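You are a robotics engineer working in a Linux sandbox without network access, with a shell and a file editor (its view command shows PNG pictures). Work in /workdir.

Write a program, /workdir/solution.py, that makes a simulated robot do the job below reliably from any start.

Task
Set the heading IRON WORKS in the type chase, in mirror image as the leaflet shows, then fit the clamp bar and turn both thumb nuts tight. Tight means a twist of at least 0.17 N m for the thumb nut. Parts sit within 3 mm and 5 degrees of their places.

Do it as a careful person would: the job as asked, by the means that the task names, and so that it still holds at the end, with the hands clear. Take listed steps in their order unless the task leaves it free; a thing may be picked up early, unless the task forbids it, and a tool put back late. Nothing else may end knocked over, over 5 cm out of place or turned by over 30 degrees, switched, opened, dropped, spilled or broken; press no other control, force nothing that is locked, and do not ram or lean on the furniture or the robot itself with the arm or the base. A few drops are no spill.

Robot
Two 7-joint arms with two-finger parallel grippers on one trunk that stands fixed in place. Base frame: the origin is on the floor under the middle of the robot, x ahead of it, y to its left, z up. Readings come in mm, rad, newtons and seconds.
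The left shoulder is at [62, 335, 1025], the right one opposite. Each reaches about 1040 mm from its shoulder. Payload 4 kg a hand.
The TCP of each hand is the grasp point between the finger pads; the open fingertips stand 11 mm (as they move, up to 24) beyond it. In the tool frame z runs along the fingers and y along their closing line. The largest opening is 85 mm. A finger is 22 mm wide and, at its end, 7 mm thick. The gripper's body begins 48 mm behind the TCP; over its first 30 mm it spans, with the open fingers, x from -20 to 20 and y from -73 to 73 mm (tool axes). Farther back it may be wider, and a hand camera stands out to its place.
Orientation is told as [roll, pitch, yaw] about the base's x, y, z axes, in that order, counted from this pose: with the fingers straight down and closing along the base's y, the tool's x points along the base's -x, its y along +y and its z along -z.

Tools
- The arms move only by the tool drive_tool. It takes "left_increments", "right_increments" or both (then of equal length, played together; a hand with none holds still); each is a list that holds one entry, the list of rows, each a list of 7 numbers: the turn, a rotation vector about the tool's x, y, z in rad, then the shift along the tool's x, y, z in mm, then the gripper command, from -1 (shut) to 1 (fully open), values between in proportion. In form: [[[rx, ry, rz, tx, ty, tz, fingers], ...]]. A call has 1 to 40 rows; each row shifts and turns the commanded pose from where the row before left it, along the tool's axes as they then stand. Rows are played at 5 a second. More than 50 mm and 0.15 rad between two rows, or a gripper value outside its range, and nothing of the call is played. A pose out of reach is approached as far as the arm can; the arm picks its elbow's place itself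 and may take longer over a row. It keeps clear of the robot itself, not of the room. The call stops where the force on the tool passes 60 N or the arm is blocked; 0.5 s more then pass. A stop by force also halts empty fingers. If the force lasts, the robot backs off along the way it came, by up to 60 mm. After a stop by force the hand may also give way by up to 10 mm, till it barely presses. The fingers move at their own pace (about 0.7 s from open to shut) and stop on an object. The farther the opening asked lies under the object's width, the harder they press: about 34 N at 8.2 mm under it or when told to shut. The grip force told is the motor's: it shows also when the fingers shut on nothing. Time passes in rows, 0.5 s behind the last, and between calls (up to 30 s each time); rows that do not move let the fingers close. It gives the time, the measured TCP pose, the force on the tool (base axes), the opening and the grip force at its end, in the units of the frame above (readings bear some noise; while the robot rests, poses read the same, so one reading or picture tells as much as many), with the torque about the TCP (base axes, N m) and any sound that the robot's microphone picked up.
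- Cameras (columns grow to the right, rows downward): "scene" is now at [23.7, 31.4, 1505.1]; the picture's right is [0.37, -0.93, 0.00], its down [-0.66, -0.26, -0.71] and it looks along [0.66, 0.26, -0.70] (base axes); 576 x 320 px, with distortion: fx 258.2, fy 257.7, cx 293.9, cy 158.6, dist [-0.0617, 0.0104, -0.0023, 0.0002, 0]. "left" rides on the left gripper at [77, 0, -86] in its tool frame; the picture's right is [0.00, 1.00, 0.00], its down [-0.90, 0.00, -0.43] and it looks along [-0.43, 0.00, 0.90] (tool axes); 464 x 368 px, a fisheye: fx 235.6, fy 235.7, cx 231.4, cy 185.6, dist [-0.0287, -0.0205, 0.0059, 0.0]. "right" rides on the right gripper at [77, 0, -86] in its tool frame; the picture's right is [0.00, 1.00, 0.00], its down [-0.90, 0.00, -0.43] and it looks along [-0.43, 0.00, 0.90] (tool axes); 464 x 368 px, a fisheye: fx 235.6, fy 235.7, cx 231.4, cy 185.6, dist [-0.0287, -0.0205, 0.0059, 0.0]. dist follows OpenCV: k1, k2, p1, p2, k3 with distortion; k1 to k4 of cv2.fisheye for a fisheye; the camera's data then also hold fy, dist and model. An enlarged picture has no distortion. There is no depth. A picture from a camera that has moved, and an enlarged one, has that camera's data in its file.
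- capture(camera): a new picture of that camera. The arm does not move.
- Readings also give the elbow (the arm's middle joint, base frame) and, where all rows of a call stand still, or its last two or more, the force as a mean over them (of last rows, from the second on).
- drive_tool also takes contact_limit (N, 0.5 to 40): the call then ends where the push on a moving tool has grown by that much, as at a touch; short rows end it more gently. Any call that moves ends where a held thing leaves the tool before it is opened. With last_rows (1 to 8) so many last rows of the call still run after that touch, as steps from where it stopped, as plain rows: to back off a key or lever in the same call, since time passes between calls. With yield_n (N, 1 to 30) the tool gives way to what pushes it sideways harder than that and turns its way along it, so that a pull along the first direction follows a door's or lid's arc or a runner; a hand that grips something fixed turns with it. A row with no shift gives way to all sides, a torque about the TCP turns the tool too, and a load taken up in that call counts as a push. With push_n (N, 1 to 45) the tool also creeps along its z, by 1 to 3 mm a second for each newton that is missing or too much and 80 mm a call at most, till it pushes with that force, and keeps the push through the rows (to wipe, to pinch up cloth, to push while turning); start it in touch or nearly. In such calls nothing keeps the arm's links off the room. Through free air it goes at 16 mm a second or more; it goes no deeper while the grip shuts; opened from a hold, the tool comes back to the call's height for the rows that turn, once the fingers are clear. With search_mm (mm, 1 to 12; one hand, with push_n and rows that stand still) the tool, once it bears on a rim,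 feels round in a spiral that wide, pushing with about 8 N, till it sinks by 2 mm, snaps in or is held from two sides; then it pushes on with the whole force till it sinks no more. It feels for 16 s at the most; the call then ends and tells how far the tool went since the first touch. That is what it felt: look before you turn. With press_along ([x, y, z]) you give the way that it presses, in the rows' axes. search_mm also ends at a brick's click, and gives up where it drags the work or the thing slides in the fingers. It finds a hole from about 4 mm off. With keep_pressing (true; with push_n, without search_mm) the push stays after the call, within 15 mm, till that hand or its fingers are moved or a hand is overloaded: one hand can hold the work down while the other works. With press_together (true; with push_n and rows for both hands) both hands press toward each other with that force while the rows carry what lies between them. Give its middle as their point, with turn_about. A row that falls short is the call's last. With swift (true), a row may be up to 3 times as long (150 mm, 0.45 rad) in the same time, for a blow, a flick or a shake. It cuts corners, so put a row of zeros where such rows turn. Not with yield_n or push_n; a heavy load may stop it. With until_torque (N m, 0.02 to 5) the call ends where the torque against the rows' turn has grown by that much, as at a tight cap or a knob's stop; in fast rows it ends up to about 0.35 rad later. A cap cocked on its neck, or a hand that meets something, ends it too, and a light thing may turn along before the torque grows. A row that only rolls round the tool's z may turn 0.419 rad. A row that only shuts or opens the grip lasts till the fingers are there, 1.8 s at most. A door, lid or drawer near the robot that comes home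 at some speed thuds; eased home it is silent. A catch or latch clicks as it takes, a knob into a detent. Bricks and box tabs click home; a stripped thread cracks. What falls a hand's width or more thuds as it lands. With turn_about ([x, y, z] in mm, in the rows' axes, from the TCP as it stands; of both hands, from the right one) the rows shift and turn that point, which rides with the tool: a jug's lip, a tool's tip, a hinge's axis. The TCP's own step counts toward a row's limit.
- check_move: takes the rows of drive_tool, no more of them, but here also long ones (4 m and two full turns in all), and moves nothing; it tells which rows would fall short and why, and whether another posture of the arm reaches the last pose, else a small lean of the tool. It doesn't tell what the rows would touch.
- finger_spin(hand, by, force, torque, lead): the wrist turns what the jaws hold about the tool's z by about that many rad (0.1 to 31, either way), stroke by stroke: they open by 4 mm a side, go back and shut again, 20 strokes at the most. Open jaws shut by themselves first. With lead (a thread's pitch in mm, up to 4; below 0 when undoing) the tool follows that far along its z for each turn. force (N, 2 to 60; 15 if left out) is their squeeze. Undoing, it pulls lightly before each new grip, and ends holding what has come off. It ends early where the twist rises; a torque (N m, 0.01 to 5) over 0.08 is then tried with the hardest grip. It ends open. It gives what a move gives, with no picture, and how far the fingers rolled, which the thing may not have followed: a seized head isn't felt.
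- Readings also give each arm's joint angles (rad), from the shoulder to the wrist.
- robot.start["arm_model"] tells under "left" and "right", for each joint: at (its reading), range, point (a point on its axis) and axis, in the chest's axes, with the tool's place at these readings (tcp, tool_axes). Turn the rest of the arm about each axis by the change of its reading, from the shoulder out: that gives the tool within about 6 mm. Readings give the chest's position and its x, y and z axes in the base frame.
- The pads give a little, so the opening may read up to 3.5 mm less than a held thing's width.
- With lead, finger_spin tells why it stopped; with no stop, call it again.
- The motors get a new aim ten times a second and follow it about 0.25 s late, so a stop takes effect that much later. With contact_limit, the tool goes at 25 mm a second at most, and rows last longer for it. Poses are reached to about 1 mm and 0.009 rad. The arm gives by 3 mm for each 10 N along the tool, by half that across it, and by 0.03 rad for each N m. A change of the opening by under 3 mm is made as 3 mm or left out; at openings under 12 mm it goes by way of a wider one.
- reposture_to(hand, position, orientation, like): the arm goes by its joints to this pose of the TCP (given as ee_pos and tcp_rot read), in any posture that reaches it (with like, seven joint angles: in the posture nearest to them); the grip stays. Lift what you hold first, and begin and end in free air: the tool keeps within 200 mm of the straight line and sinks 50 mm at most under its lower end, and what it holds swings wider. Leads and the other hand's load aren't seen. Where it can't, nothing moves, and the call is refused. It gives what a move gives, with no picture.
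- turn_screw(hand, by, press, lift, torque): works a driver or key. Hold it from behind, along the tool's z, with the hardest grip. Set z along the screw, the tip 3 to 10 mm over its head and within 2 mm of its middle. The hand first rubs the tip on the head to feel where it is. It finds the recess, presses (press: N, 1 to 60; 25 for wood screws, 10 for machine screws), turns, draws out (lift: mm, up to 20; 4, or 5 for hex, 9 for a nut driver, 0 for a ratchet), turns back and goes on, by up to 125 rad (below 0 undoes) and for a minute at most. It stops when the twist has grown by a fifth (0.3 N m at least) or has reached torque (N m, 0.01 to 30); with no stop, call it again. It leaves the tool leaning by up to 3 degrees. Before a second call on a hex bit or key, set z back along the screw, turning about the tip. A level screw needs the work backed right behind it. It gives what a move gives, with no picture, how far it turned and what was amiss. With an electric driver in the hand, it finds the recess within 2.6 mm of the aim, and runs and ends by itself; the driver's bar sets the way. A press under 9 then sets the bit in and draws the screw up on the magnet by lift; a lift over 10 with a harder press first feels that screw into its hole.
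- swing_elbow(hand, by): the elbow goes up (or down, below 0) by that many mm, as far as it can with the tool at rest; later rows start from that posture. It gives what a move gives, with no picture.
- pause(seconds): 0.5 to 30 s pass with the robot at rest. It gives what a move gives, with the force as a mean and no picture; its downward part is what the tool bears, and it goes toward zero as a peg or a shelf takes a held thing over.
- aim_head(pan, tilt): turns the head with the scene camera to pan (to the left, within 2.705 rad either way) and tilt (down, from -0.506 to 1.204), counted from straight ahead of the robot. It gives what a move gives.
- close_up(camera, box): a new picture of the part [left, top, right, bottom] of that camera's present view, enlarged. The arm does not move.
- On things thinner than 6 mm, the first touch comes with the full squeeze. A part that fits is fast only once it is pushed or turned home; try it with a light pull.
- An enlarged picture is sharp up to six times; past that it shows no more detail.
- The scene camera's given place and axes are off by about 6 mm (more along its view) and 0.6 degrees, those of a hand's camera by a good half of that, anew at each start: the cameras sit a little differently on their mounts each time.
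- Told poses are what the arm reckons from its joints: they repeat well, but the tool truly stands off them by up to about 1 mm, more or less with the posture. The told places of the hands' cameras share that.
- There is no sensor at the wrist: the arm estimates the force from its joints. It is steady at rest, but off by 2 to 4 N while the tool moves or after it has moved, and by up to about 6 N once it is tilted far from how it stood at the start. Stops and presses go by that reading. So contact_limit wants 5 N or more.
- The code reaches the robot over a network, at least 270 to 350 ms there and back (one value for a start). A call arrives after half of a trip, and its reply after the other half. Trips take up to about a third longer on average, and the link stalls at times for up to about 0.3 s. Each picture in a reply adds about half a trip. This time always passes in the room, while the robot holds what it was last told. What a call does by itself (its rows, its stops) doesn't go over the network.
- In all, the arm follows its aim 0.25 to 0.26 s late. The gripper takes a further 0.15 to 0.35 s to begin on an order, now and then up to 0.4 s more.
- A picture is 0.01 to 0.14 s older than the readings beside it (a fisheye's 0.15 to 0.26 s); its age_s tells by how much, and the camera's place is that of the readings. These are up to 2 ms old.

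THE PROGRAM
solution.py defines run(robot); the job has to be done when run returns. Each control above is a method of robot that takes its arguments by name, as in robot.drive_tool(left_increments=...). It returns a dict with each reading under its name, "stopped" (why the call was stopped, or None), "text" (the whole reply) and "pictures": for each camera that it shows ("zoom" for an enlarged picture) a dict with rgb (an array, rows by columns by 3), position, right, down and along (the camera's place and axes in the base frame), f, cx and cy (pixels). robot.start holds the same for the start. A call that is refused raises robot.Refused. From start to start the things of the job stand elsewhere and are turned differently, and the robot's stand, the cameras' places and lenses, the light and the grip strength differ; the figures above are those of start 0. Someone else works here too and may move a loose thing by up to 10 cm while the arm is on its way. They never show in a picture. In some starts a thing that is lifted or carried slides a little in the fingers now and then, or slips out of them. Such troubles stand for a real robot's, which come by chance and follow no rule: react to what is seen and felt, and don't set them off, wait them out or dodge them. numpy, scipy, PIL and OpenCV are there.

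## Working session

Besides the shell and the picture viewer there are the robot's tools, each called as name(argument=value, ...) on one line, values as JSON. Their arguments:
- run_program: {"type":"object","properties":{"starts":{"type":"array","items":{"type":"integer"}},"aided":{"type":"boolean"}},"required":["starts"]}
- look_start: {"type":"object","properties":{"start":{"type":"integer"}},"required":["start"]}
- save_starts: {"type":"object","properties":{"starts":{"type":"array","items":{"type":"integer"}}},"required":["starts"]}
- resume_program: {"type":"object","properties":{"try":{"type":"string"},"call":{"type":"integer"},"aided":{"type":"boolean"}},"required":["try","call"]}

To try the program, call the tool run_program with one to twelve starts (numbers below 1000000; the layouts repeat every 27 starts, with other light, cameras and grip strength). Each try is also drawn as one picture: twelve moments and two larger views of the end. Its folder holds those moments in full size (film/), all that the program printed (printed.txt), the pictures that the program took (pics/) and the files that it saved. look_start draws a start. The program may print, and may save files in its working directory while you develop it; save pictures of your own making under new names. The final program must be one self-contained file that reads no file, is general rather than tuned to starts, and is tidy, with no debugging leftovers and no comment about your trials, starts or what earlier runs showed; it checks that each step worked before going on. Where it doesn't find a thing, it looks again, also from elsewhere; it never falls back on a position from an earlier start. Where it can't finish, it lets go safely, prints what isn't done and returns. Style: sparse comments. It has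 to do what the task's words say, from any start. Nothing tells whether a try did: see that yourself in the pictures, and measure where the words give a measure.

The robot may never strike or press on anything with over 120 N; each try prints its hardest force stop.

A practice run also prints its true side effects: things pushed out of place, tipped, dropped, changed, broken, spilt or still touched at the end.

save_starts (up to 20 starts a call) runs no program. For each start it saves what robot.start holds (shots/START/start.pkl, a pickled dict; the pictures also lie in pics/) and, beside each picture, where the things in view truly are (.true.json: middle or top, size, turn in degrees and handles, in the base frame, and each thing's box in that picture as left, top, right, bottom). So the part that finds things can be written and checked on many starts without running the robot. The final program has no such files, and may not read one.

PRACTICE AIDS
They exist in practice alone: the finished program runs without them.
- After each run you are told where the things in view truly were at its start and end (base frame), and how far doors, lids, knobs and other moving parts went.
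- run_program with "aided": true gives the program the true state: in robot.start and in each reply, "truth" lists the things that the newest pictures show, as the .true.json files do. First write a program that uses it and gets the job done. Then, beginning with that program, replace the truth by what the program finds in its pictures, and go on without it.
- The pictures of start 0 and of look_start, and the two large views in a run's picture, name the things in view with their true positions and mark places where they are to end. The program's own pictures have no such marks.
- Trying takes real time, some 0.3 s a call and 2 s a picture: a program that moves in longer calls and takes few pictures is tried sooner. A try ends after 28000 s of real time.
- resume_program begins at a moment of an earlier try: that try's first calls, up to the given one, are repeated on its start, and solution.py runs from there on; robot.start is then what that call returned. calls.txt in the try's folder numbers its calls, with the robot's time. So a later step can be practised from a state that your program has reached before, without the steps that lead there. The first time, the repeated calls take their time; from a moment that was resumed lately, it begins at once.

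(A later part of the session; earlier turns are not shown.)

```bash
cd /workdir && cat src/c_arm.py src/d_job.py
```

```text
# ---------------------------------------------------------------- the arms

SHOULDERS = dict(left=np.array([62.0, 335, 1025]), right=np.array([62.0, -335, 1025]))
UPPER_ARM, FOREARM, WRIST, STRETCH = 421.0, 314.0, 309.5, 722.0


class Trouble(Exception):
    """Something went wrong that another try may mend."""


class DeadEnd(Exception):
    """Something went wrong for good."""


def split(pose):
    """A hand's pose as its heading and its lean about its own level axes."""
    yaw = np.arctan2(pose[1, 0] - pose[0, 1], pose[0, 0] + pose[1, 1])
    return yaw, rotation_vector(flat(yaw=-yaw) @ pose)


def joined(position, yaw, lean=(0, 0, 0)):
    return flat(*position, yaw) @ frame(turn=lean)


def along(start, end, pose):
    """The pose on the straight way from start to end that is nearest to a pose."""
    way = end[:3, 3] - start[:3, 3]
    return shifted(end, way * (way @ (pose[:3, 3] - end[:3, 3])) / (way @ way + 1e-9))


class Arm:
    """One arm. Its poses are those of the hand frame, as the hand's camera tells them."""

    def __init__(self, robot, side):
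        self.robot, self.side, self.shoulder = robot, side, SHOULDERS[side]
        self.optics = robot.start["pictures"][side]
        self.lens, self.offset = np.zeros(6), np.zeros(3)
        self.read(robot.start)
        self.aim, self.gap = self.pose, min(self.opening, OPEN)

    def read(self, reply):
        self.reply = reply
        roll, pitch, yaw = reply[self.side + "_tcp_rot"]
        self.told = (flat(*reply[self.side + "_ee_pos"], yaw) @ frame(turn=(0, pitch, 0)) @ frame(turn=(roll, 0, 0)))
        self.opening = reply[self.side + "_opening"]
        self.squeeze = reply[self.side + "_finger_force"]
        self.force = np.array(reply[self.side + "_ft_force"])
        self.roll = reply[self.side + "_joint angles"][6]
        return reply["stopped"]

    @property
    def pose(self):
        return shifted(self.told, self.offset)

    def wrist(self, pose):
        return apply(pose, (0, 0, WRIST)) - self.shoulder

    def bearing(self, point):
        return np.arctan2(point[1] - self.shoulder[1], point[0] - self.shoulder[0])

    def twist(self, pose):
        """About how far the last joint stands from the middle of its range."""
        return wrap(split(pose)[0] - self.bearing(pose[:3, 3]) + PI)

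    def slack(self, pose):
        """Positive where the arm reaches a pose with some room in every joint."""
        wrist = self.wrist(pose)
        distance = norm(wrist)
        cosine = (FOREARM ** 2 + distance ** 2 - UPPER_ARM ** 2) / (2 * FOREARM * distance)
        dip = np.arccos(np.clip(cosine, -1, 1)) - np.arcsin(wrist[2] / distance)
        bend = np.arctan2(pose[2, 2], -pose[:2, 2] @ wrist[:2] / norm(wrist[:2])) - dip
        return min(STRETCH - distance, 100 * (bend - 0.35), 100 * (PI - 0.45 - abs(self.twist(pose))))

    def drawn_in(self, pose):
        wrist = self.wrist(pose)
        level = np.sqrt((STRETCH + 5) ** 2 - wrist[2] ** 2)
        return shifted(pose, -wrist * [1, 1, 0] * max(0, 1 - level / norm(wrist[:2])))

    def path(self, targets, step, turn):
        """The poses on the way through the targets, turning the way that the last joint has room for."""
        poses = [self.aim]
        sign = -1 if self.side == "left" else 1
        twist = sign * self.roll + wrap(self.twist(self.aim) - sign * self.roll)
        for target in targets:
            (yaw, lean), (_, end_lean) = split(poses[-1]), split(target)
            start, way = poses[-1][:3, 3], target[:3, 3] - poses[-1][:3, 3]
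            swing = self.twist(target) - twist + self.bearing(target[:3, 3]) - self.bearing(start)
            twist = self.twist(target)
            n = int(max(norm(way) / step, (abs(swing) + norm(end_lean - lean)) / turn)) + 1
            poses += [self.drawn_in(joined(start + t * way, yaw + t * swing, lean + t * (end_lean - lean)))
                      for t in np.arange(1, n) / n] + [target]
        return poses

    def drive(self, *targets, step=36.0, turn=0.14, settle=2, **options):
        """Returns why the arm stopped short, or None."""
        changes = [inv(a) @ b for a, b in itertools.pairwise(self.path(targets, step, turn))] + [np.eye(4)] * settle
        rows = [[*rotation_vector(c) * TOOL_AXES, *c[:3, 3] * TOOL_AXES, 2 * self.gap / OPEN - 1] for c in changes]
        for i in range(0, len(rows), 40):
            increments = {self.side + "_increments": [np.array(rows[i:i + 40]).tolist()]}
            stopped = self.read(self.robot.drive_tool(**increments, **options))
            if stopped:
                on_line = targets and "row's line" in stopped
                self.aim = along(self.aim, targets[0], self.pose) if on_line else self.pose
                return stopped
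        self.aim = targets[-1] if targets else self.aim

    def arrived(self):
        """After a move through free air: evens out the aim with the reading, and tells whether they agree."""
        miss = inv(self.aim) @ self.pose
        shift, turn = miss[:3, 3], rotation_vector(miss)
        self.aim = self.aim @ frame(0.25 * shift, 0.25 * turn) if norm(shift) < 3 and norm(turn) < 0.03 else self.pose
        return norm(shift) < 8 and norm(turn) < 0.08

    def move(self, *targets, **options):
        """A move through free air, which has to arrive."""
        stopped = self.drive(*targets, **options)
        if stopped or not self.arrived():
            raise Trouble(f"the {self.side} arm did not get where it was sent ({stopped or 'out of reach'})")

    def fingers(self, gap):
        self.gap = float(np.clip(gap, 0, OPEN))
        self.drive(settle=1)

    def spin(self, torque):
        """Turns what the fingers span down its thread; returns why that ended early, or None."""
        stopped = self.read(self.robot.finger_spin(hand=self.side, by=25, force=20, torque=torque, lead=PITCH))
        self.aim, self.gap = self.pose, self.opening
        return stopped

    def look(self, points):
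        """An enlarged picture that shows these points."""
        q = apply(inv(self.pose @ MOUNT), points)
        radius = norm(q[:, :2], axis=1) + 1e-6
        angle = np.minimum(np.arctan2(radius, q[:, 2]), 0.8)
        angle *= np.polyval([*self.optics["dist"][::-1], 1], angle ** 2)
        uv = q[:, :2] * (angle / radius * self.optics["f"])[:, None] + [self.optics["cx"], self.optics["cy"]]
        box = np.clip([uv.min(0), uv.max(0) + 1], 0, np.array(self.optics["rgb"].shape[1::-1]) - 1)
        view = View(self.robot.close_up(camera=self.side, box=[int(v) for v in box.ravel()])["pictures"]["zoom"], self)
        offset = view.hand[:3, 3] - self.told[:3, 3]
        self.aim, self.offset = shifted(self.aim, offset - self.offset), offset
        return view

    def look_round(self, point, angle):
        """An enlarged picture that spans this angle to each side of a point."""
        camera = self.pose @ MOUNT
        reach = np.tan(angle) * norm(point - camera[:3, 3])
        return self.look([point + s * reach * camera[:3, k] for k in (0, 1) for s in (1, -1)])

    def viewpoint(self, point, distance, twist=0.0, lean=0.0):
        """A pose with the camera aimed at a point, leaning toward the shoulder as far as the reach needs."""
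        bearing = self.bearing(point)
        upright = flat(yaw=bearing + PI + twist)
        upright[:3, 3] = -apply(upright @ MOUNT, (0, 0, distance))
        poses = [frame(point, a * np.array([np.sin(bearing), -np.cos(bearing), 0])) @ upright
                 for a in np.arange(lean, 1.0, 0.03)]
        return next((p for p in poses if norm(self.wrist(p)) < STRETCH - 15), self.drawn_in(poses[-1]))


# ---------------------------------------------------------------- the steps

class Step:
    def __init__(self, kind, place, name):
        self.kind, self.place, self.name = kind, place, name


def leaflet_lines():
    lines = []
    for number, (y, kinds) in enumerate(LINES, 1):
        widths = [SHAPES[kind].size[0] for kind in kinds]
        lines.append([Step(kind, flat(WALL - end + width / 2, y, FLOOR), f"{kind} in line {number}")
                      for kind, width, end in zip(kinds, widths, np.cumsum(widths))])
    return lines


TYPE_LINES = leaflet_lines()
BAR = Step("bar", flat(STUD_X - HOLE_X, 0, FLOOR), "clamp bar")
NUTS = [Step("nut", flat(STUD_X, s * STUD_Y, FLOOR + 10), f"thumb nut {n}") for n, s in ((1, 1), (2, -1))]
STEPS = [*TYPE_LINES[0], *TYPE_LINES[1], BAR, *NUTS]
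NEEDED = {step.kind for step in STEPS}
WORKSPACE = [np.array([690.0, y, 740.0]) for y in (620, 420, 220, 20, -180)]
CARRY, HOVER = 45.0, 60.0
TORQUE, TIGHT = 0.3, 0.2


def chase_with(steps):
    """The shape of the chase with the parts of these steps in it."""
    forme = Shape(SHAPES["chase"].size)
    forme.samples, forme.solids = SHAPES["chase"].samples, list(SHAPES["chase"].solids)
    for step in steps:
        shape, at = SHAPES[step.kind], step.place[:3, 3]
        samples = shape.samples[::2] + np.pad(at, (0, 11))
        samples[:, 13] *= 0.6
        forme.samples = np.vstack([forme.samples, samples])
        forme.solids += [(at + low, at + high) for low, high in shape.solids]
    return forme


# ---------------------------------------------------------------- looking about

class Scene:
    """What is known of the things on the table, and the ways to look at them."""

    def __init__(self, robot):
        self.robot = robot
        self.left, self.right = Arm(robot, "left"), Arm(robot, "right")
        self.level = WORKSPACE[0][2]
        self.active = self.chase = self.table = self.firm_ground = self.held = None
        self.loose, self.done = [], set()
        self.setbacks = 0

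    @property
    def todo(self):
        return [step for step in STEPS if step not in self.done]

    def lacks(self, kind):
        return sum(part.kind == kind for part in self.loose) < sum(step.kind == kind for step in self.todo)

    def fitted(self, but=None):
        return [(self.chase @ step.place, bounds(step.kind)) for step in STEPS if step in self.done - {but}]

    def chase_boxes(self):
        return [(self.chase, box) for box in SHAPES["chase"].solids]

    def obstacles(self, but=None):
        return [part.solid for part in self.loose if part is not but] + self.chase_boxes() + self.fitted()

    def spot(self, pose, height=0.0):
        return np.array([*pose[:2, 3], self.level + height])

    def on_table(self, part):
        return part.upright and abs(part.pose[2, 3] - self.level) < 3

    def on_chase(self, part):
        return not box_distance(apply(inv(self.chase), part.centre) * [1, 1, 0], SHAPES["chase"].box) > 4

    def use(self, arm):
        if self.active is not arm:
            self.park(self.right if arm is self.left else self.left)
            self.active = arm
        if arm is self.right and not arm.lens.any():
            arm.fingers(OPEN)
            calibrate(arm, [self.look_at_pads(arm)])

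    def rise(self, arm, height=CARRY + 5):
        lift = self.level + height - apply(arm.aim, hand_points(round(arm.opening)))[:, 2].min()
        if lift > 0:
            arm.move(arm.drawn_in(raised(arm.aim, lift + 3)), settle=0)

    def room(self, hand, opening=OPEN):
        return self.table.room_at(apply(hand, hand_points(round(opening)))).min() if self.table else np.inf

    def clear_way(self, arm, *targets):
        """The targets, with a detour if the hand would swing into what stands at the back of the table."""
        def least_room(way):
            return min(self.room(pose, arm.gap) for pose in arm.path(way, 40, 0.3))

        start, *rest = targets
        ways = [[start, shifted(start, -back * EX), *[shifted(pose, -back * EX) for pose in rest], rest[-1]]
                for back in (40, 80, 120)]
        enough = min(3, self.room(start, arm.gap), self.room(rest[-1], arm.gap)) - 1
        return next((way for way in [targets] + ways if least_room(way) > enough), ways[-1])

    def go(self, arm, pose, gap=OPEN):
        self.use(arm)
        self.rise(arm)
        if not self.held:
            arm.gap = gap
        arm.move(*self.clear_way(arm, arm.aim, arm.drawn_in(pose))[1:])

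    def park(self, arm):
        self.rise(arm)
        point = arm.shoulder + [330, 0.5 * arm.shoulder[1], 35]
        up = arm.drawn_in(raised(arm.aim, np.clip(point[2] - arm.aim[2, 3], 0, 100)))
        arm.move(*self.clear_way(arm, up, flat(*point, arm.bearing(point) + PI)))

    def face(self, point, distance, twist=0.0, lean=0.0, gap=OPEN):
        """Aims the left hand's camera at a point; after a setback, from a slightly different side."""
        pose = self.left.viewpoint(point, distance, twist + 0.2 * np.sin(2.4 * self.setbacks), lean)
        self.go(self.left, shifted(pose, EX * min(0, self.room(pose) - 10)), gap)

    def look_at_pads(self, arm):
        half = arm.opening / 2 + 14
        return arm.look(apply(arm.pose, corners(((-11, -half, -32), (11, half, 32)))))

    def look_from_sides(self, point, angle):
        for twist, lean in ((0.0, 0.0), (2.0, 0.0), (-2.0, 0.0)):
            self.face(point, 230, twist, lean)
            yield self.left.look_round(point, angle)

    def sweep(self, turn):
        twist, shift = ((0.0, (0, 0, 0)), (0.7, (-50, 60, 0)), (-0.7, (30, -60, 0)))[turn % 3]
        for point in WORKSPACE:
            point = np.array([*point[:2], self.level]) + shift
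            self.face(point, 400, twist, 0.44)
            yield self.left.look_round(point, 0.53)

    def aim_of(self, view):
        eye, axis = view.camera[:3, 3], view.camera[:3, 2]
        return flat(*(eye + axis * (self.level - eye[2]) / axis[2]))

    def survey(self):
        views = list(self.sweep(self.setbacks))
        self.level = table_level(views, WORKSPACE)
        found = [part for view in views for part in find(view, "chase", self.aim_of(view), 250, spread=UNKNOWN_HEIGHT)]
        if not found or not self.learn_camera(max(found, key=lambda part: part.score).pose):
            raise Trouble("the chase was not found")
        self.table = Table(views, flat(*WORKSPACE[2][:2], self.level), self.chase)
        for view in views:
            self.note(view, self.aim_of(view), 270)
        spots = [part.centre for part in self.loose if part.score > 0.7] + list(apply(self.chase, corners(bounds("chase"))))
        self.firm_ground = cv2.convexHull(np.float32(spots)[:, :2].copy())

    def learn_camera(self, chase):
        arm, pads, views = self.left, [], []
        for twist, distance, gap in ((2.0, 230, OPEN), (0.0, 290, 40), (-2.0, 230, OPEN)):
            self.face(apply(chase, (0, 0, 15)), distance, twist, gap=gap)
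            views.append(arm.look(apply(chase, 1.15 * corners(bounds("chase")))))
            if twist >= 0:
                pads.append(self.look_at_pads(arm))
        self.chase, quality = calibrate(arm, pads, views, flat(*chase[:3, 3], yaw_of(chase)))
        self.level = self.chase[2, 3]
        return quality > 0.55

    def note(self, view, around, radius):
        """Updates the parts that stand on the table from a picture, and returns those seen in it."""
        cover = [(self.chase, SHAPES["chase"].box)] + self.fitted()
        cover += [part.solid for part in self.loose if not self.on_table(part)]
        seen = distinct([part for sort in ("letter", "spacer", "nut", "bar")
                         for part in find(view, sort, around, radius, cover, self.table) if part.score > 0.6])
        for part in seen:
            part.pose = flat(*self.spot(part.pose), yaw_of(part.pose))
        self.loose = distinct(self.loose + seen)
        return seen

    def track_chase(self, views, cover=(), steps=()):
        """Updates the chase's pose from pictures; tells whether it is still about where it was."""
        forme = chase_with([step for step in STEPS if step in self.done or step in steps])
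        cover = [part.solid for part in self.loose if apart(part.pose, self.chase) < 170] + list(cover)
        spread = (5, 5, 0.12, 0.02, 0.02, 10)
        near = refine(views, forme, self.chase, spread, cover, REACHES[2:])
        shifts = np.arange(-9, 10) * 0.8
        far = refine(views, forme, self.chase, spread, cover, (1, 1, 0.7, 0.6), grid=guesses(shifts, shifts, yaw=shifts[3:-3]))
        pose, quality = far if far[1] > near[1] + 0.03 else near
        if quality > 0.45:
            self.chase = flat(*pose[:2, 3], np.clip(pose[2, 3], self.level - 1, self.level + 1), yaw_of(pose))
        return quality > 0.45

    def find_chase(self):
        point = self.spot(self.chase)
        for twist in (0.0, 1.2, -1.2):
            self.face(point, 380, twist, 0.44)
            view = self.left.look_round(point, 0.55)
            for part in find(view, "chase", flat(*point), 170):
                before, self.chase = self.chase, part.pose
                if self.track_chase([view]):
                    return self.note(view, flat(*point), 250)
                self.chase = before
        raise Trouble("the chase is not to be seen")

    def seek(self, kind, near=None):
        """Looks for a part that stands on the table: round where it was, else all over."""
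        for twist in () if near is None else (0.0, 1.3):
            self.face(self.spot(near), 300, twist, 0.44)
            self.note(self.left.look_round(self.spot(near), 0.52), flat(*self.spot(near)), 190)
            if not self.lacks(kind):
                return
        if near is not None and self.locate(kind, near, 75 + 25 * min(self.setbacks // 2, 3)):
            return
        for view in self.sweep(self.setbacks + 1):
            self.note(view, self.aim_of(view), 270)
            if not self.lacks(kind):
                return
        raise Trouble(f"a {kind} is missing")

    def locate(self, kind, near, radius):
        """Looks from three sides for a part that may lie in any pose; tells whether it was found."""
        point = self.spot(near)
        views = list(self.look_from_sides(point + 15 * EZ, np.arctan((radius + 35) / 230)))
        if apart(near, self.chase) < 170 and not self.track_chase(views):
            self.find_chase()
        solids = [(flat(*point), ((-500, -500, -50), (500, 500, 0)))]
        solids += [(pose, box) for pose, box in self.obstacles() if apart(pose, near) < radius + 160]
        for part in find_fallen(views, kind, point, radius, solids)[:1]:
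            if part.score > 0.4:
                if tilt_of(part.pose) < 0.12 and abs(part.pose[2, 3] - self.level) < 4:
                    part.pose = flat(*self.spot(part.pose), yaw_of(part.pose))
                self.loose.append(part)
                return True
        return False

    def recheck(self, part, grasp):
        """Looks at a part from just above its grasp; tells whether it is still there."""
        arm = grasp.arm
        self.go(arm, raised(part.pose @ grasp.grip, HOVER), grasp.width + grasp.spare)
        view = arm.look_round(part.centre, 0.5)
        self.loose.remove(part)
        if not self.on_table(part):
            pose, quality = refine([view], part.shape, part.pose, (2, 2, 0.1, 0.1, 0.1, 0.1), self.obstacles(),
                                   middle=flat(*part.centre))
            if quality > 0.25:
                part.pose = pose
                self.loose.append(part)
            return quality > 0.25
        for other in self.note(view, part.pose, 65):
            if other.kind == part.kind and apart(other.pose, part.pose) < 20 and other in self.loose:
                turn = wrap(yaw_of(other.pose) - yaw_of(part.pose), part.shape.period)
                part.pose, part.score = flat(*other.pose[:3, 3], yaw_of(part.pose) + turn), other.score
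                self.loose[self.loose.index(other)] = part
                return True
        return False

    def measure(self, step, views, slid=8.0):
        """The part at a step's place, if it is there. A block may have slid away from the end wall by so much."""
        place = self.chase @ step.place
        cover = self.chase_boxes() + self.fitted(step) * (slid < 10)
        if step.kind == "nut":
            spread, starts = (0.1, 0.1, 6, 0.1, 0.1, 0.1), guesses(z=range(0, 12, 2))
        elif step.kind == "bar":
            spread, starts = (0.2, 0.2, 6, 0.1, 0.1, 0.5), guesses(z=range(0, 20, 2))
        else:
            xs = np.arange(2, -slid, -2)
            if step.kind in GLYPHS:
                xs = max(xs, key=lambda x: sum(ink_levels(view, step.kind, place @ flat(x))[1] for view in views))
                xs = (xs - 1, xs, xs + 1)
            spread, starts = (slid, 1, 0.1, 0.1, 0.1, 2), guesses(xs)
        part = Part(step.kind, *refine(views, SHAPES[step.kind], place, spread, cover, starts=starts))
        return part if part.score > 0.38 else None

    def offset(self, step, part):
        return (inv(self.chase @ step.place) @ part.pose)[:3, 3]
```

```bash
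cd /workdir && sed -n 70,265p src/b_vision.py
```

```text
# ---------------------------------------------------------------- fitting shapes to edges

def hidden(points, eye, box):
    way = eye - points
    way[abs(way) < 1e-9] = 1e-9
    a, b = (np.add(box[0], 0.35) - points) / way, (np.subtract(box[1], 0.35) - points) / way
    near, far = np.minimum(a, b).max(1), np.maximum(a, b).min(1)
    return (near < far) & (far > 0) & (near < 1)


def facing(samples, one, two):
    """Which edge samples show, given how far the two faces of each are turned to the eye."""
    return np.choose(samples[:, 12].astype(int),
                     [np.maximum(one, two) > 0.1, np.minimum(one, two) > 0.1, (one > 0.1) & (two <= 0.1)])


def visible_samples(view, shape, local, cover):
    """local: the shape's pose in the camera frame; cover: (pose, box) pairs that may hide it."""
    s = shape.samples
    eye = inv(local)[:3, 3]
    way = eye - s[:, :3]
    way /= norm(way, axis=1)[:, None]
    keep = facing(s, (way * s[:, 6:9]).sum(1), (way * s[:, 9:12]).sum(1))
    uv = view.pixels(apply(local, s[:, :3]))
    keep &= (uv > 4).all(1) & (uv < np.array(view.rgb.shape[1::-1]) - 5).all(1)
    s = s[keep]
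    for box in shape.solids:
        s = s[~hidden(s[:, :3], eye, box)]
    for pose, box in cover:
        there = inv(pose) @ view.camera
        s = s[~hidden(apply(there @ local, s[:, :3]), there[:3, 3], box)]
    return s


def edge_profiles(view, uv, normal, reach):
    """Offsets (pixels) across each predicted edge point, the colour step at each, and its peaks."""
    offsets = np.arange(-np.ceil(reach) - 2, np.ceil(reach) + 2.1, 0.5)
    profile = 0
    for side in (-2, -1, 0, 1, 2):
        at = (uv + side * normal[:, ::-1] * [-1, 1])[:, None] + offsets[None, :, None] * normal[:, None]
        profile = profile + cv2.remap(view.smooth, at.astype(np.float32), None, cv2.INTER_LINEAR,
                                      borderMode=cv2.BORDER_REPLICATE) / 5
    slope = norm(profile[:, 2:] - profile[:, :-2], axis=2) / (profile[:, 1:-1].mean(2) + 40)
    return offsets[2:-2], slope, slope[:, 1:-1] * (slope[:, 1:-1] > slope[:, :-2]) * (slope[:, 1:-1] >= slope[:, 2:])


def sureness(step):
    return np.clip(step / 0.05 - 0.2, 0, 1)


def find_edges(view, uv, normal, reach):
    """Offset (pixels) and sureness of the best colour step across each predicted edge point."""
    offsets, slope, peaks = edge_profiles(view, uv, normal, reach)
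    best = (np.sqrt(peaks) * np.exp(-(offsets / reach) ** 2)).argmax(1)
    rows = np.arange(len(uv))
    a, b, c = (slope[rows, best + k] for k in range(3))
    fine = np.clip(0.25 * (a - c) / np.minimum(a - 2 * b + c, -1e-9), -0.25, 0.25)
    return offsets[best] + fine, sureness(peaks[rows, best])


def predicted_edges(sights, x):
    """A sight is (view, shape, x -> pose in the camera frame, cover). For each one: the view, its pixels per mm,
    and the visible edge points' weights, pixels, normals and motions along those per unit of x."""
    for view, shape, place, cover in sights:
        local = place(x)
        s = visible_samples(view, shape, local, cover)
        if len(s):
            points = apply(local, s[:, :3])
            uv = view.pixels(points)
            normal = (view.pixels(apply(local, s[:, :3] + 0.1 * s[:, 3:6])) - uv)[:, ::-1] * [1, -1]
            normal /= norm(normal, axis=1)[:, None] + 1e-9
            jacobian = np.stack([((view.pixels(apply(place(x + d), s[:, :3])) - uv) * normal).sum(1) / 0.01
                                 for d in 0.01 * np.eye(len(x))], 1)
            yield view, view.K[0, 0] / np.median(points[:, 2]), s[:, 13], uv, normal, jacobian


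def fit(sights, spread, reaches, start=0.0):
    """Robust least squares on edges. Returns x and the share of the visible edges that were found."""
    spread = np.array(spread, float)
    x = start + np.zeros(len(spread))
    for reach in reaches:
        system, side = np.diag(spread ** -2), -x / spread ** 2
        found, expected = 0.0, 8.0
        for view, scale, worth, uv, normal, jacobian in predicted_edges(sights, x):
            window = max(reach * scale, 1.5)
            offset, sure = find_edges(view, uv, normal, window)
            weight = worth * sure / (1 + (offset / (0.45 * window)) ** 2) ** 2 / max(0.25 * scale, 0.7) ** 2
            system += jacobian.T @ (jacobian * weight[:, None])
            side += jacobian.T @ (weight * offset)
            found += (worth * sure) @ (abs(offset) < max(0.35 * scale, 0.8))
            expected += worth.sum()
        x = x + np.linalg.solve(system, side)
    return x, found / expected


def scan(sights, grid):
    """The point of a fine grid of small motions at which the most edges match."""
    total = np.zeros(len(grid))
    for view, scale, worth, uv, normal, jacobian in predicted_edges(sights, 0 * grid[0]):
        moves = np.float32(jacobian) @ np.float32(grid).T
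        offsets, _, peaks = edge_profiles(view, uv, normal, min(abs(moves).max(), 20 * scale))
        match = ndimage.gaussian_filter1d(sureness(peaks), max(0.8 * scale, 1.5))
        index = np.clip(2 * (moves - offsets[0]) + 0.5, 0, len(offsets) - 1).astype(np.int32)
        total += worth @ np.take_along_axis(match, index, 1)
    return grid[total.argmax()]


def best_fit(sights, spread, starts, coarse, fine):
    """Fits from several starts, as an edge is easily taken for its neighbour."""
    trials = sorted((fit(sights, spread, coarse, start) for start in starts), key=lambda trial: -trial[1])
    return max((fit(sights, spread, fine, x) for x, _ in trials[:3]), key=lambda trial: trial[1])


def guesses(x=(0,), y=(0,), z=(0,), pitch=(0,), yaw=(0,)):
    return np.array(list(itertools.product(x, y, z, [0.0], pitch, yaw)))


ON_TABLE = (5, 5, 0.05, 0.02, 0.02, 10)
UNKNOWN_HEIGHT = (5, 5, 10, 0.02, 0.02, 10)
ANY_POSE = (4, 4, 4, 20, 20, 20)
REACHES = (2.5, 2.0, 1.5, 1.0, 0.7, 0.6)


def refine(views, shape, pose, spread=ON_TABLE, cover=(), reaches=REACHES, middle=None, starts=None, grid=None):
    """The pose that fits the pictures best, and how well. spread is along and about the axes of middle."""
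    if middle is None:
        middle = pose @ flat(z=shape.size[2] / 2)
    back = inv(middle) @ pose

    def sight(view):
        base = inv(view.camera) @ middle
        return view, shape, lambda x: base @ nudge(x) @ back, view.gripper() + list(cover)

    sights = [sight(view) for view in views]
    if starts is not None:
        x, quality = best_fit(sights, spread, starts, (1.5, 1.2, 1, 0.8), (0.7, 0.6, 0.6))
    else:
        x, quality = fit(sights, spread, reaches, 0.0 if grid is None else scan(sights, grid))
    return middle @ nudge(x) @ back, quality


# ---------------------------------------------------------------- finding parts

def draw(contours, yaw, half, step=1.0):
    size = int(2 * half / step) + 1
    canvas = np.zeros((3 * size, 3 * size), np.uint8)
    turn = rotation((0, 0, yaw))[:2, :2]
    cv2.fillPoly(canvas, [np.rint(((np.array(c) @ turn.T + half) / step * 3 + 1) * 16).astype(np.int32)
                          for c in contours], 255, shift=4)
    return cv2.resize(canvas, (size, size), interpolation=cv2.INTER_AREA).astype(np.float32) / 255


def footprint(kind, grow=0.0):
    x, y = SHAPES[kind].size[:2] / 2 + grow
    return np.array(arc(0, 0, x, y, 0, 360) if kind == "nut" else [(-x, -y), (x, -y), (x, y), (-x, y)])


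class Templates:
    """A stack of weighted patterns, correlated with a map round a point."""

    def __init__(self, labels, patterns, weights, step=1.0):
        self.labels, self.step, self.size = labels, step, len(patterns[0])
        pattern = np.array([cv2.GaussianBlur(p, (0, 0), 0.6).ravel() for p in patterns])
        self.weight = np.array([w.ravel() for w in weights])
        self.first, self.second = self.weight * pattern, self.weight * pattern ** 2

    def match(self, feature, seen, centre, search):
        """For each kind: (correlation, contrast, kind, yaw, pixel) of its best placing."""
        span = (self.size + 2 * search,) * 2
        centre = np.rint(centre)
        mask = cv2.getRectSubPix(np.pad(seen, 1).astype(np.float32), span, tuple(centre + 1))
        value = cv2.getRectSubPix(feature.astype(np.float32), span, tuple(centre)) * mask
        m, v = (sliding_window_view(a, (self.size,) * 2).reshape(-1, self.size ** 2).T
                for a in (mask, value))
        n, t, f = self.weight @ m + 1e-3, self.first @ m, self.weight @ v
        cross = self.first @ v - t * f / n
        pattern_variance = self.second @ m - t * t / n + 1e-3
        score = cross / np.sqrt(np.maximum(pattern_variance * (self.weight @ (v * v) - f * f / n), 0) + 1e-3)
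        score *= np.clip(n / self.weight.sum(1)[:, None] / 0.4 - 1, 0, 1)
        best = {}
        for i, j in enumerate(score.argmax(1)):
            kind, yaw = self.labels[i]
            if kind not in best or score[i, j] > best[kind][0]:
                at = centre + np.array(divmod(j, 2 * search + 1))[::-1] - search
                best[kind] = (score[i, j], cross[i, j] / pattern_variance[i, j], kind, yaw, at)
        return sorted(best.values(), key=lambda hit: -hit[0])


def letter_templates():
    labels = [(k, yaw) for k in GLYPHS for yaw in np.arange(0, SHAPES[k].period - 0.01, PI / 30)]
    return Templates(labels, [draw(GLYPHS[k], yaw, 24) for k, yaw in labels],
                     [draw([footprint(k, 3 if k == "I" else 1.5)], yaw, 24) for k, yaw in labels])


def silhouette_templates(kind, slant, step):
```

```bash
cd /workdir && cat src/e_hands.py
```

```text
# ---------------------------------------------------------------- picking and placing

class Grasp:
    """A way to hold a part. grip is the hand's pose in the part's frame."""

    def __init__(self, arm, grip, width, spare):
        self.arm, self.grip, self.width, self.spare = arm, grip, width, spare


def pinch(width, x=0.0, y=0.0, z=0.0, yaw=0.0, lean=0.0):
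    """The hand's pose with the fingertips at a point, leaning about their closing line."""
    return flat(x, y, z, yaw) @ frame(turn=(0, lean, 0)) @ flat(z=fingertip(width))


def pad_share(length, height, x, z, lean):
    """How much of a face the pads cover with their tips at (x, z) from its middle, as a share of a full grip."""
    u, v = np.meshgrid(np.linspace(-0.47, 0.47, 15) * length - x, np.linspace(-0.47, 0.47, 15) * height - z)
    covered = (abs(u * np.cos(lean) - v * np.sin(lean)) < 11) & (u * np.sin(lean) + v * np.cos(lean) > 0)
    return min(1.0, covered.mean() * length * height / (min(length, 22) * min(height, 13)))


def face_up(part):
    """The axis of a part that points most nearly up."""
    return max(np.vstack([np.eye(3), -np.eye(3)]), key=lambda axis: part.pose[2, :3] @ axis)


class Handler(Scene):
    """Moves parts about."""

    def __init__(self, robot):
        super().__init__(robot)
        self.grasp = None
        self.lost, self.disturbed = [], False
        self.chance = np.random.default_rng(0)

    def clearance(self, hand, opening, obstacles):
        points = apply(hand, hand_points(round(opening)))
        return min([self.table.room_at(points).min(), 3 * (points[:, 2].min() - self.level)]
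                   + [box_distance(apply(inv(pose), points), box).min() for pose, box in obstacles
                      if apart(pose, hand) < 250])

    def slack(self, arm, hand, lift=CARRY):
        return min(arm.slack(hand), arm.slack(raised(hand, lift)))

    def fitting_grips(self, step, chase):
        """The width that the left hand spans to put a part in its place, and the grips that are in reach."""
        place = chase @ step.place
        if step.kind == "nut":
            width, grips = 24, [pinch(24, z=2.5, yaw=self.left.bearing(place[:3, 3]) + PI - yaw_of(place))]
        elif step.kind == "bar":
            width, grips = 46, [pinch(46, 0, 6, 5.5, yaw) for yaw in (PI / 2, -PI / 2)]
        else:
            half = SHAPES[step.kind].size[0] / 2
            back = max(0.0, 12.5 - half) if step.place[0, 3] + half < WALL - 1 else 0.0
            width, grips = 30, [pinch(30, -back, 0, 11.7, yaw) for yaw in (0, PI)]
        return width, [grip for grip in grips if self.slack(self.left, place @ grip, CARRY - FLOOR) > 0
                       and self.room(place @ grip, width + 6) > 0]

    def workable(self, part, options, obstacles, most=12):
        """Of (cost, arm, grip, width), the grasps that are in reach and have room, best first."""
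        rated = []
        for cost, arm, grip, width in sorted(options, key=lambda option: option[0]):
            hand = part.pose @ grip
            slack = self.slack(arm, hand)
            for spare in (12.0, 7.0) if slack > 0 else ():
                room = self.clearance(hand, width + spare, obstacles)
                if room > 1.5 and self.clearance(hand, width, obstacles) > 0.5:
                    cost += self.chance.normal() * min(self.setbacks, 3) - min(room, 6) - min(slack, 30) / 15
                    rated.append((cost - 0.4 * spare, Grasp(arm, grip, width, spare)))
                    break
            if len(rated) >= 5 * most:
                break
        return [grasp for _, grasp in sorted(rated, key=lambda pair: pair[0])[:most]]

    def direct_grasp(self, part, step, obstacles):
        """A grasp that serves both for picking the part and for fitting it."""
        if not part.upright:
            return None
        arm, options = self.left, []
        width, grips = self.fitting_grips(step, self.chase)
        for grip, turn in itertools.product(grips, np.arange(0, 2 * PI - 0.01, part.shape.period)):
            swing = arm.twist(part.pose @ flat(yaw=turn) @ grip) - arm.twist(self.chase @ step.place @ grip)
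            options.append((0.5 * abs(swing), arm, flat(yaw=turn) @ grip, width))
        return next(iter(self.workable(part, options, obstacles, 4)), None)

    def shifting_grasps(self, part, up):
        """Grasps with either hand, leaning if need be, that can leave a part with this axis of its own up."""
        rest = centre_of(part.kind) @ inv(righting(face_up(part)))
        size = abs(part.shape.size @ rest[:3, :3])
        round_sided = part.kind == "nut" and abs(rest[2, 2]) > 0.9
        options = []
        for turn in np.arange(0, 2 * PI - 0.01, PI / 8 if round_sided else PI / 2):
            axes = rest @ flat(yaw=turn)
            length, width, height = size if abs(np.cos(turn)) > 0.5 else size[[1, 0, 2]]
            if width > 60 or abs(axes[:3, 1] @ up) > 0.1:
                continue
            length = 6 if part.kind == "nut" and width > 20 else length
            rolls = {0.0, 0.1, -0.1, -round(np.arcsin((part.pose @ axes)[2, 1]), 1)}
            offsets = (-30, -15, 0, 15, 30) if part.kind == "bar" else (-5, 0, 5)
            depths = np.maximum(height / 2 - np.array([13, 10, 7, 4]), 2.5 - height / 2)
            for lean, x, z in itertools.product(np.arange(-10, 11) / 10, offsets, set(depths)):
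                share = pad_share(length, height, x, z, lean)
                for roll in rolls if share > 0.4 else ():
                    grip = axes @ frame(turn=(roll, 0, 0)) @ pinch(width, x, 0, z, 0, lean)
                    hand, tilt = part.pose @ grip, tilt_of(righting(up) @ grip)
                    if max(tilt_of(hand), tilt) < 1.01 and abs(hand[2, 1]) < 0.45:
                        cost = (6 * (tilt_of(hand) + tilt) + 25 * abs(roll) + 15 * abs(hand[2, 1]) - 8 * share
                                + 6 * abs(x) / max(length, 20))
                        options += [(cost + 2 * (arm is not self.active), arm, grip, width)
                                    for arm in (self.left, self.right)]
        return self.workable(part, options, self.obstacles(part))

    def free_place(self, part, grasp, up, step=None, keep_off=()):
        """A bare place on the table where this grasp can leave the part, ready for its step."""
        obstacles = self.obstacles(part) + list(keep_off)
        lying = frame(turn=rotation_vector(righting(part.pose[:3, :3] @ up) @ part.pose)) @ inv(centre_of(part.kind))
        lying = raised(lying, -lowest(part.kind, lying))
        if apply(lying @ grasp.grip, hand_points(round(grasp.width)))[:, 2].min() < 1:
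            return None
        radius = norm(np.sort(part.shape.size)[1:]) / 2
        grid = np.mgrid[-400:401:15, -500:501:15, 0:1].reshape(3, -1).T + self.spot(self.chase)
        room = np.min([box_distance(apply(inv(pose), grid), box) for pose, box in obstacles], axis=0) - radius
        firm = np.array([cv2.pointPolygonTest(self.firm_ground, (x, y), True) for x, y, _ in grid])
        good = ((room > 12) & (firm > radius - 30) & (self.table.margin(grid) > radius + 20)
                & (norm(grid[:, :2] - self.left.shoulder[:2], axis=1) < STRETCH - 30))
        cost = (norm(grid - part.pose[:3, 3], axis=1) + 0.5 * norm(grid - self.chase[:3, 3], axis=1)
                - 8 * np.minimum(room, 35 if up[2] > 0.9 else 70) + 20 * self.setbacks * self.chance.normal(size=len(grid)))
        turns = sorted(np.arange(-5, 7) * PI / 6, key=abs)
        for point, turn in itertools.product(grid[good][np.argsort(cost[good])][:150], turns):
            there = Part(part.kind, flat(*point, turn) @ lying)
            hand = there.pose @ grasp.grip
            if (self.slack(grasp.arm, hand) > 5 and self.clearance(hand, grasp.width + 8, obstacles) > 3
                    and (step is None or not there.upright or self.direct_grasp(there, step, obstacles))):
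                return there.pose

    def lose(self, part):
        """Notes that a part lies about there, in no known pose."""
        self.lost.append(part)
        self.disturbed |= apart(part.pose, self.chase) < 200

    def pick(self, part, grasp):
        arm, hand = grasp.arm, part.pose @ grasp.grip
        arm.gap = grasp.width + grasp.spare
        if norm(rotation_vector(inv(hand) @ arm.aim)) > 0.15 or apart(hand, arm.aim) > 6:
            self.go(arm, raised(hand, HOVER), arm.gap)
        arm.move(raised(hand, 26), settle=1)
        blocked = arm.drive(hand, contact_limit=8) and arm.pose[2, 3] > hand[2, 3] + 2
        if not blocked:
            arm.fingers(grasp.width - 10)
        if part in self.loose:
            self.loose.remove(part)
        if blocked or not -2.5 < arm.opening - grasp.width < (2.5 if part.upright else 7):
            arm.fingers(grasp.width + grasp.spare)
            self.lose(part)
            raise Trouble("the fingers met something on the way down" if blocked else "the fingers did not close on it")
        miss = inv(hand) @ arm.pose
        grasp.grip = grasp.grip @ frame(miss[:3, 3] * [1, 0, 1], rotation_vector(miss) * EY)
        self.held, self.grasp = part, grasp

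    def bear(self, *poses, **options):
        """Takes the held part through these poses of its own; returns why the arm stopped short, or None."""
        arm, part = self.grasp.arm, self.held
        stopped = arm.drive(*[pose @ self.grasp.grip for pose in poses], **options)
        part.pose = arm.pose @ inv(self.grasp.grip)
        if arm.opening < self.grasp.width - 4 or "left the tool" in (stopped or ""):
            self.held = None
            self.lose(part)
            arm.fingers(self.grasp.width + 4)
            self.rise(arm, 90)
            raise Trouble("it slipped out of the fingers")
        return stopped

    def aloft(self, pose):
        """A pose of the held part, at the height where it and the hand pass over everything."""
        hand = apply(pose @ self.grasp.grip, hand_points(round(self.grasp.width)))
        return raised(pose, self.level + CARRY - min(lowest(self.held.kind, pose), hand[:, 2].min()))

    def route(self, start, end):
        """The held part's way, which goes round the chase and not over it where that is not much longer."""
        arm, grip = self.grasp.arm, self.grasp.grip
        radius = norm(self.held.shape.size[:2]) / 2
        x, y = SHAPES["chase"].size[:2] / 2 + radius + 5
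        abreast = np.clip(apply(inv(self.chase), end[:3, 3])[0], -x, x)
        points = apply(self.chase, [(a, b, 0) for a in (-x, abreast, x) for b in (-y, y)])
        stops = [shifted(end, (point - end[:3, 3]) * [1, 1, 0]) for point in points]
        stops = [stop for stop in stops if arm.slack(stop @ grip) > 0 and self.room(stop @ grip) > 5]
        weight = 12 if self.held.kind == "bar" else 2.5

        def cost(way):
            total = 10.0 * len(way)
            for a, b in itertools.pairwise(way):
                line = apply(inv(self.chase), np.linspace(a[:3, 3], b[:3, 3], 25)) * [1, 1, 0]
                over = box_distance(line, ((RAIL_END + radius / 2, -55, 0), (100, 55, 0))) < radius - 5
                total += apart(a, b) * (1 + weight * over.mean())
            return total

        return min(([start, *via, end] for n in range(3) for via in itertools.permutations(stops, n)), key=cost)

    def carry(self, pose):
        """Takes the held part to above a pose."""
        arm, grip = self.grasp.arm, self.grasp.grip
        way = self.route(self.aloft(arm.aim @ inv(grip)), self.aloft(pose))
        way = [hand @ inv(grip) for hand in self.clear_way(arm, *[stop @ grip for stop in way])]
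        if self.bear(*way, step=28.0) or not arm.arrived():
            raise Trouble("the arm did not get there with it")

    def release(self, spare):
        self.grasp.arm.fingers(self.grasp.arm.opening + spare)
        part, self.held = self.held, None
        return part

    def put_down(self, pose):
        arm = self.grasp.arm
        self.carry(pose)
        self.bear(raised(pose, 16), settle=0)
        self.bear(raised(pose, -0.5), contact_limit=6)
        settled = self.held.pose[2, 3] < pose[2, 3] + 3 and abs(arm.opening - self.grasp.width) < 2
        part = self.release(8.0)
        part.pose, part.score = pose, 0.6
        if settled and part.upright:
            self.loose.append(part)
        else:
            self.lose(part)
        self.rise(arm)

    def plan_shift(self, part, step, keep_off):
        """A grasp and a place: upright if that can be had, else a quarter turn nearer to it, else as it lies."""
        now = face_up(part)
        ups = [EZ] if now[2] > 0.9 else [EZ, now] if now[2] > -0.9 else [EY, -EY, EX, -EX, now]
        for up in ups if lowest(part.kind, part.pose) < self.level + 4 and max(abs(part.pose[2, :3])) > 0.98 else [now]:
            for grasp in self.shifting_grasps(part, up):
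                pose = self.free_place(part, grasp, up, step, keep_off)
                if pose is not None:
                    return grasp, pose
        return None, None

    def shift(self, part, step=None, keep_off=(), depth=0):
        """Moves a part to a free place on the table, or else a neighbour that is in the way of that."""
        grasp, pose = self.plan_shift(part, step, keep_off)
        if grasp is None:
            near = [other for other in self.loose
                    if other is not part and other.kind in NEEDED and apart(other.pose, part.pose) < 90]
            if near and not depth:
                return self.shift(min(near, key=lambda other: apart(other.pose, part.pose)), None,
                                  [(flat(*self.spot(part.pose)), ((-60, -60, 0), (60, 60, 20)))], 1)
            self.loose.remove(part)
            self.lose(part)
            raise Trouble("there is no way to move it")
        if not self.recheck(part, grasp):
            return self.seek(part.kind, part.pose)
        self.pick(part, grasp)
        self.put_down(pose)

    def take(self, step):
        """Gets a part for this step into the left hand, held as the step needs it."""
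        checked = None
        for _ in range(8):
            self.find_lost()
            parts = sorted((p for p in self.loose if p.kind == step.kind), key=lambda p: (p is not checked, -p.score))
            plans = ((part, self.direct_grasp(part, step, self.obstacles(part))) for part in parts)
            part, grasp = next((plan for plan in plans if plan[1]), (None, None))
            if not parts:
                self.seek(step.kind)
            elif grasp is None:
                self.shift(parts[0], step)
            elif part is checked:
                self.pick(part, grasp)
                return self.match_turn(step)
            elif self.recheck(part, grasp):
                checked = part
            else:
                self.seek(step.kind, part.pose)
        raise Trouble("it could not be picked up")

    def match_turn(self, step):
        """Counts a symmetric part as turned so that the grip on it is one that can fit it."""
        part, grasp = self.held, self.grasp
        grips = self.fitting_grips(step, self.chase)[1]
        turns = [flat(yaw=turn) for turn in np.arange(0, 2 * PI - 0.01, part.shape.period)]
        turn = min(turns, key=lambda turn: min(norm(turn @ grasp.grip - grip) for grip in grips))
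        part.pose, grasp.grip = part.pose @ inv(turn), turn @ grasp.grip

    def find_lost(self):
        while self.lost:
            self.seek(self.lost[0].kind, self.lost[0].pose)
            self.lost.pop(0)
```

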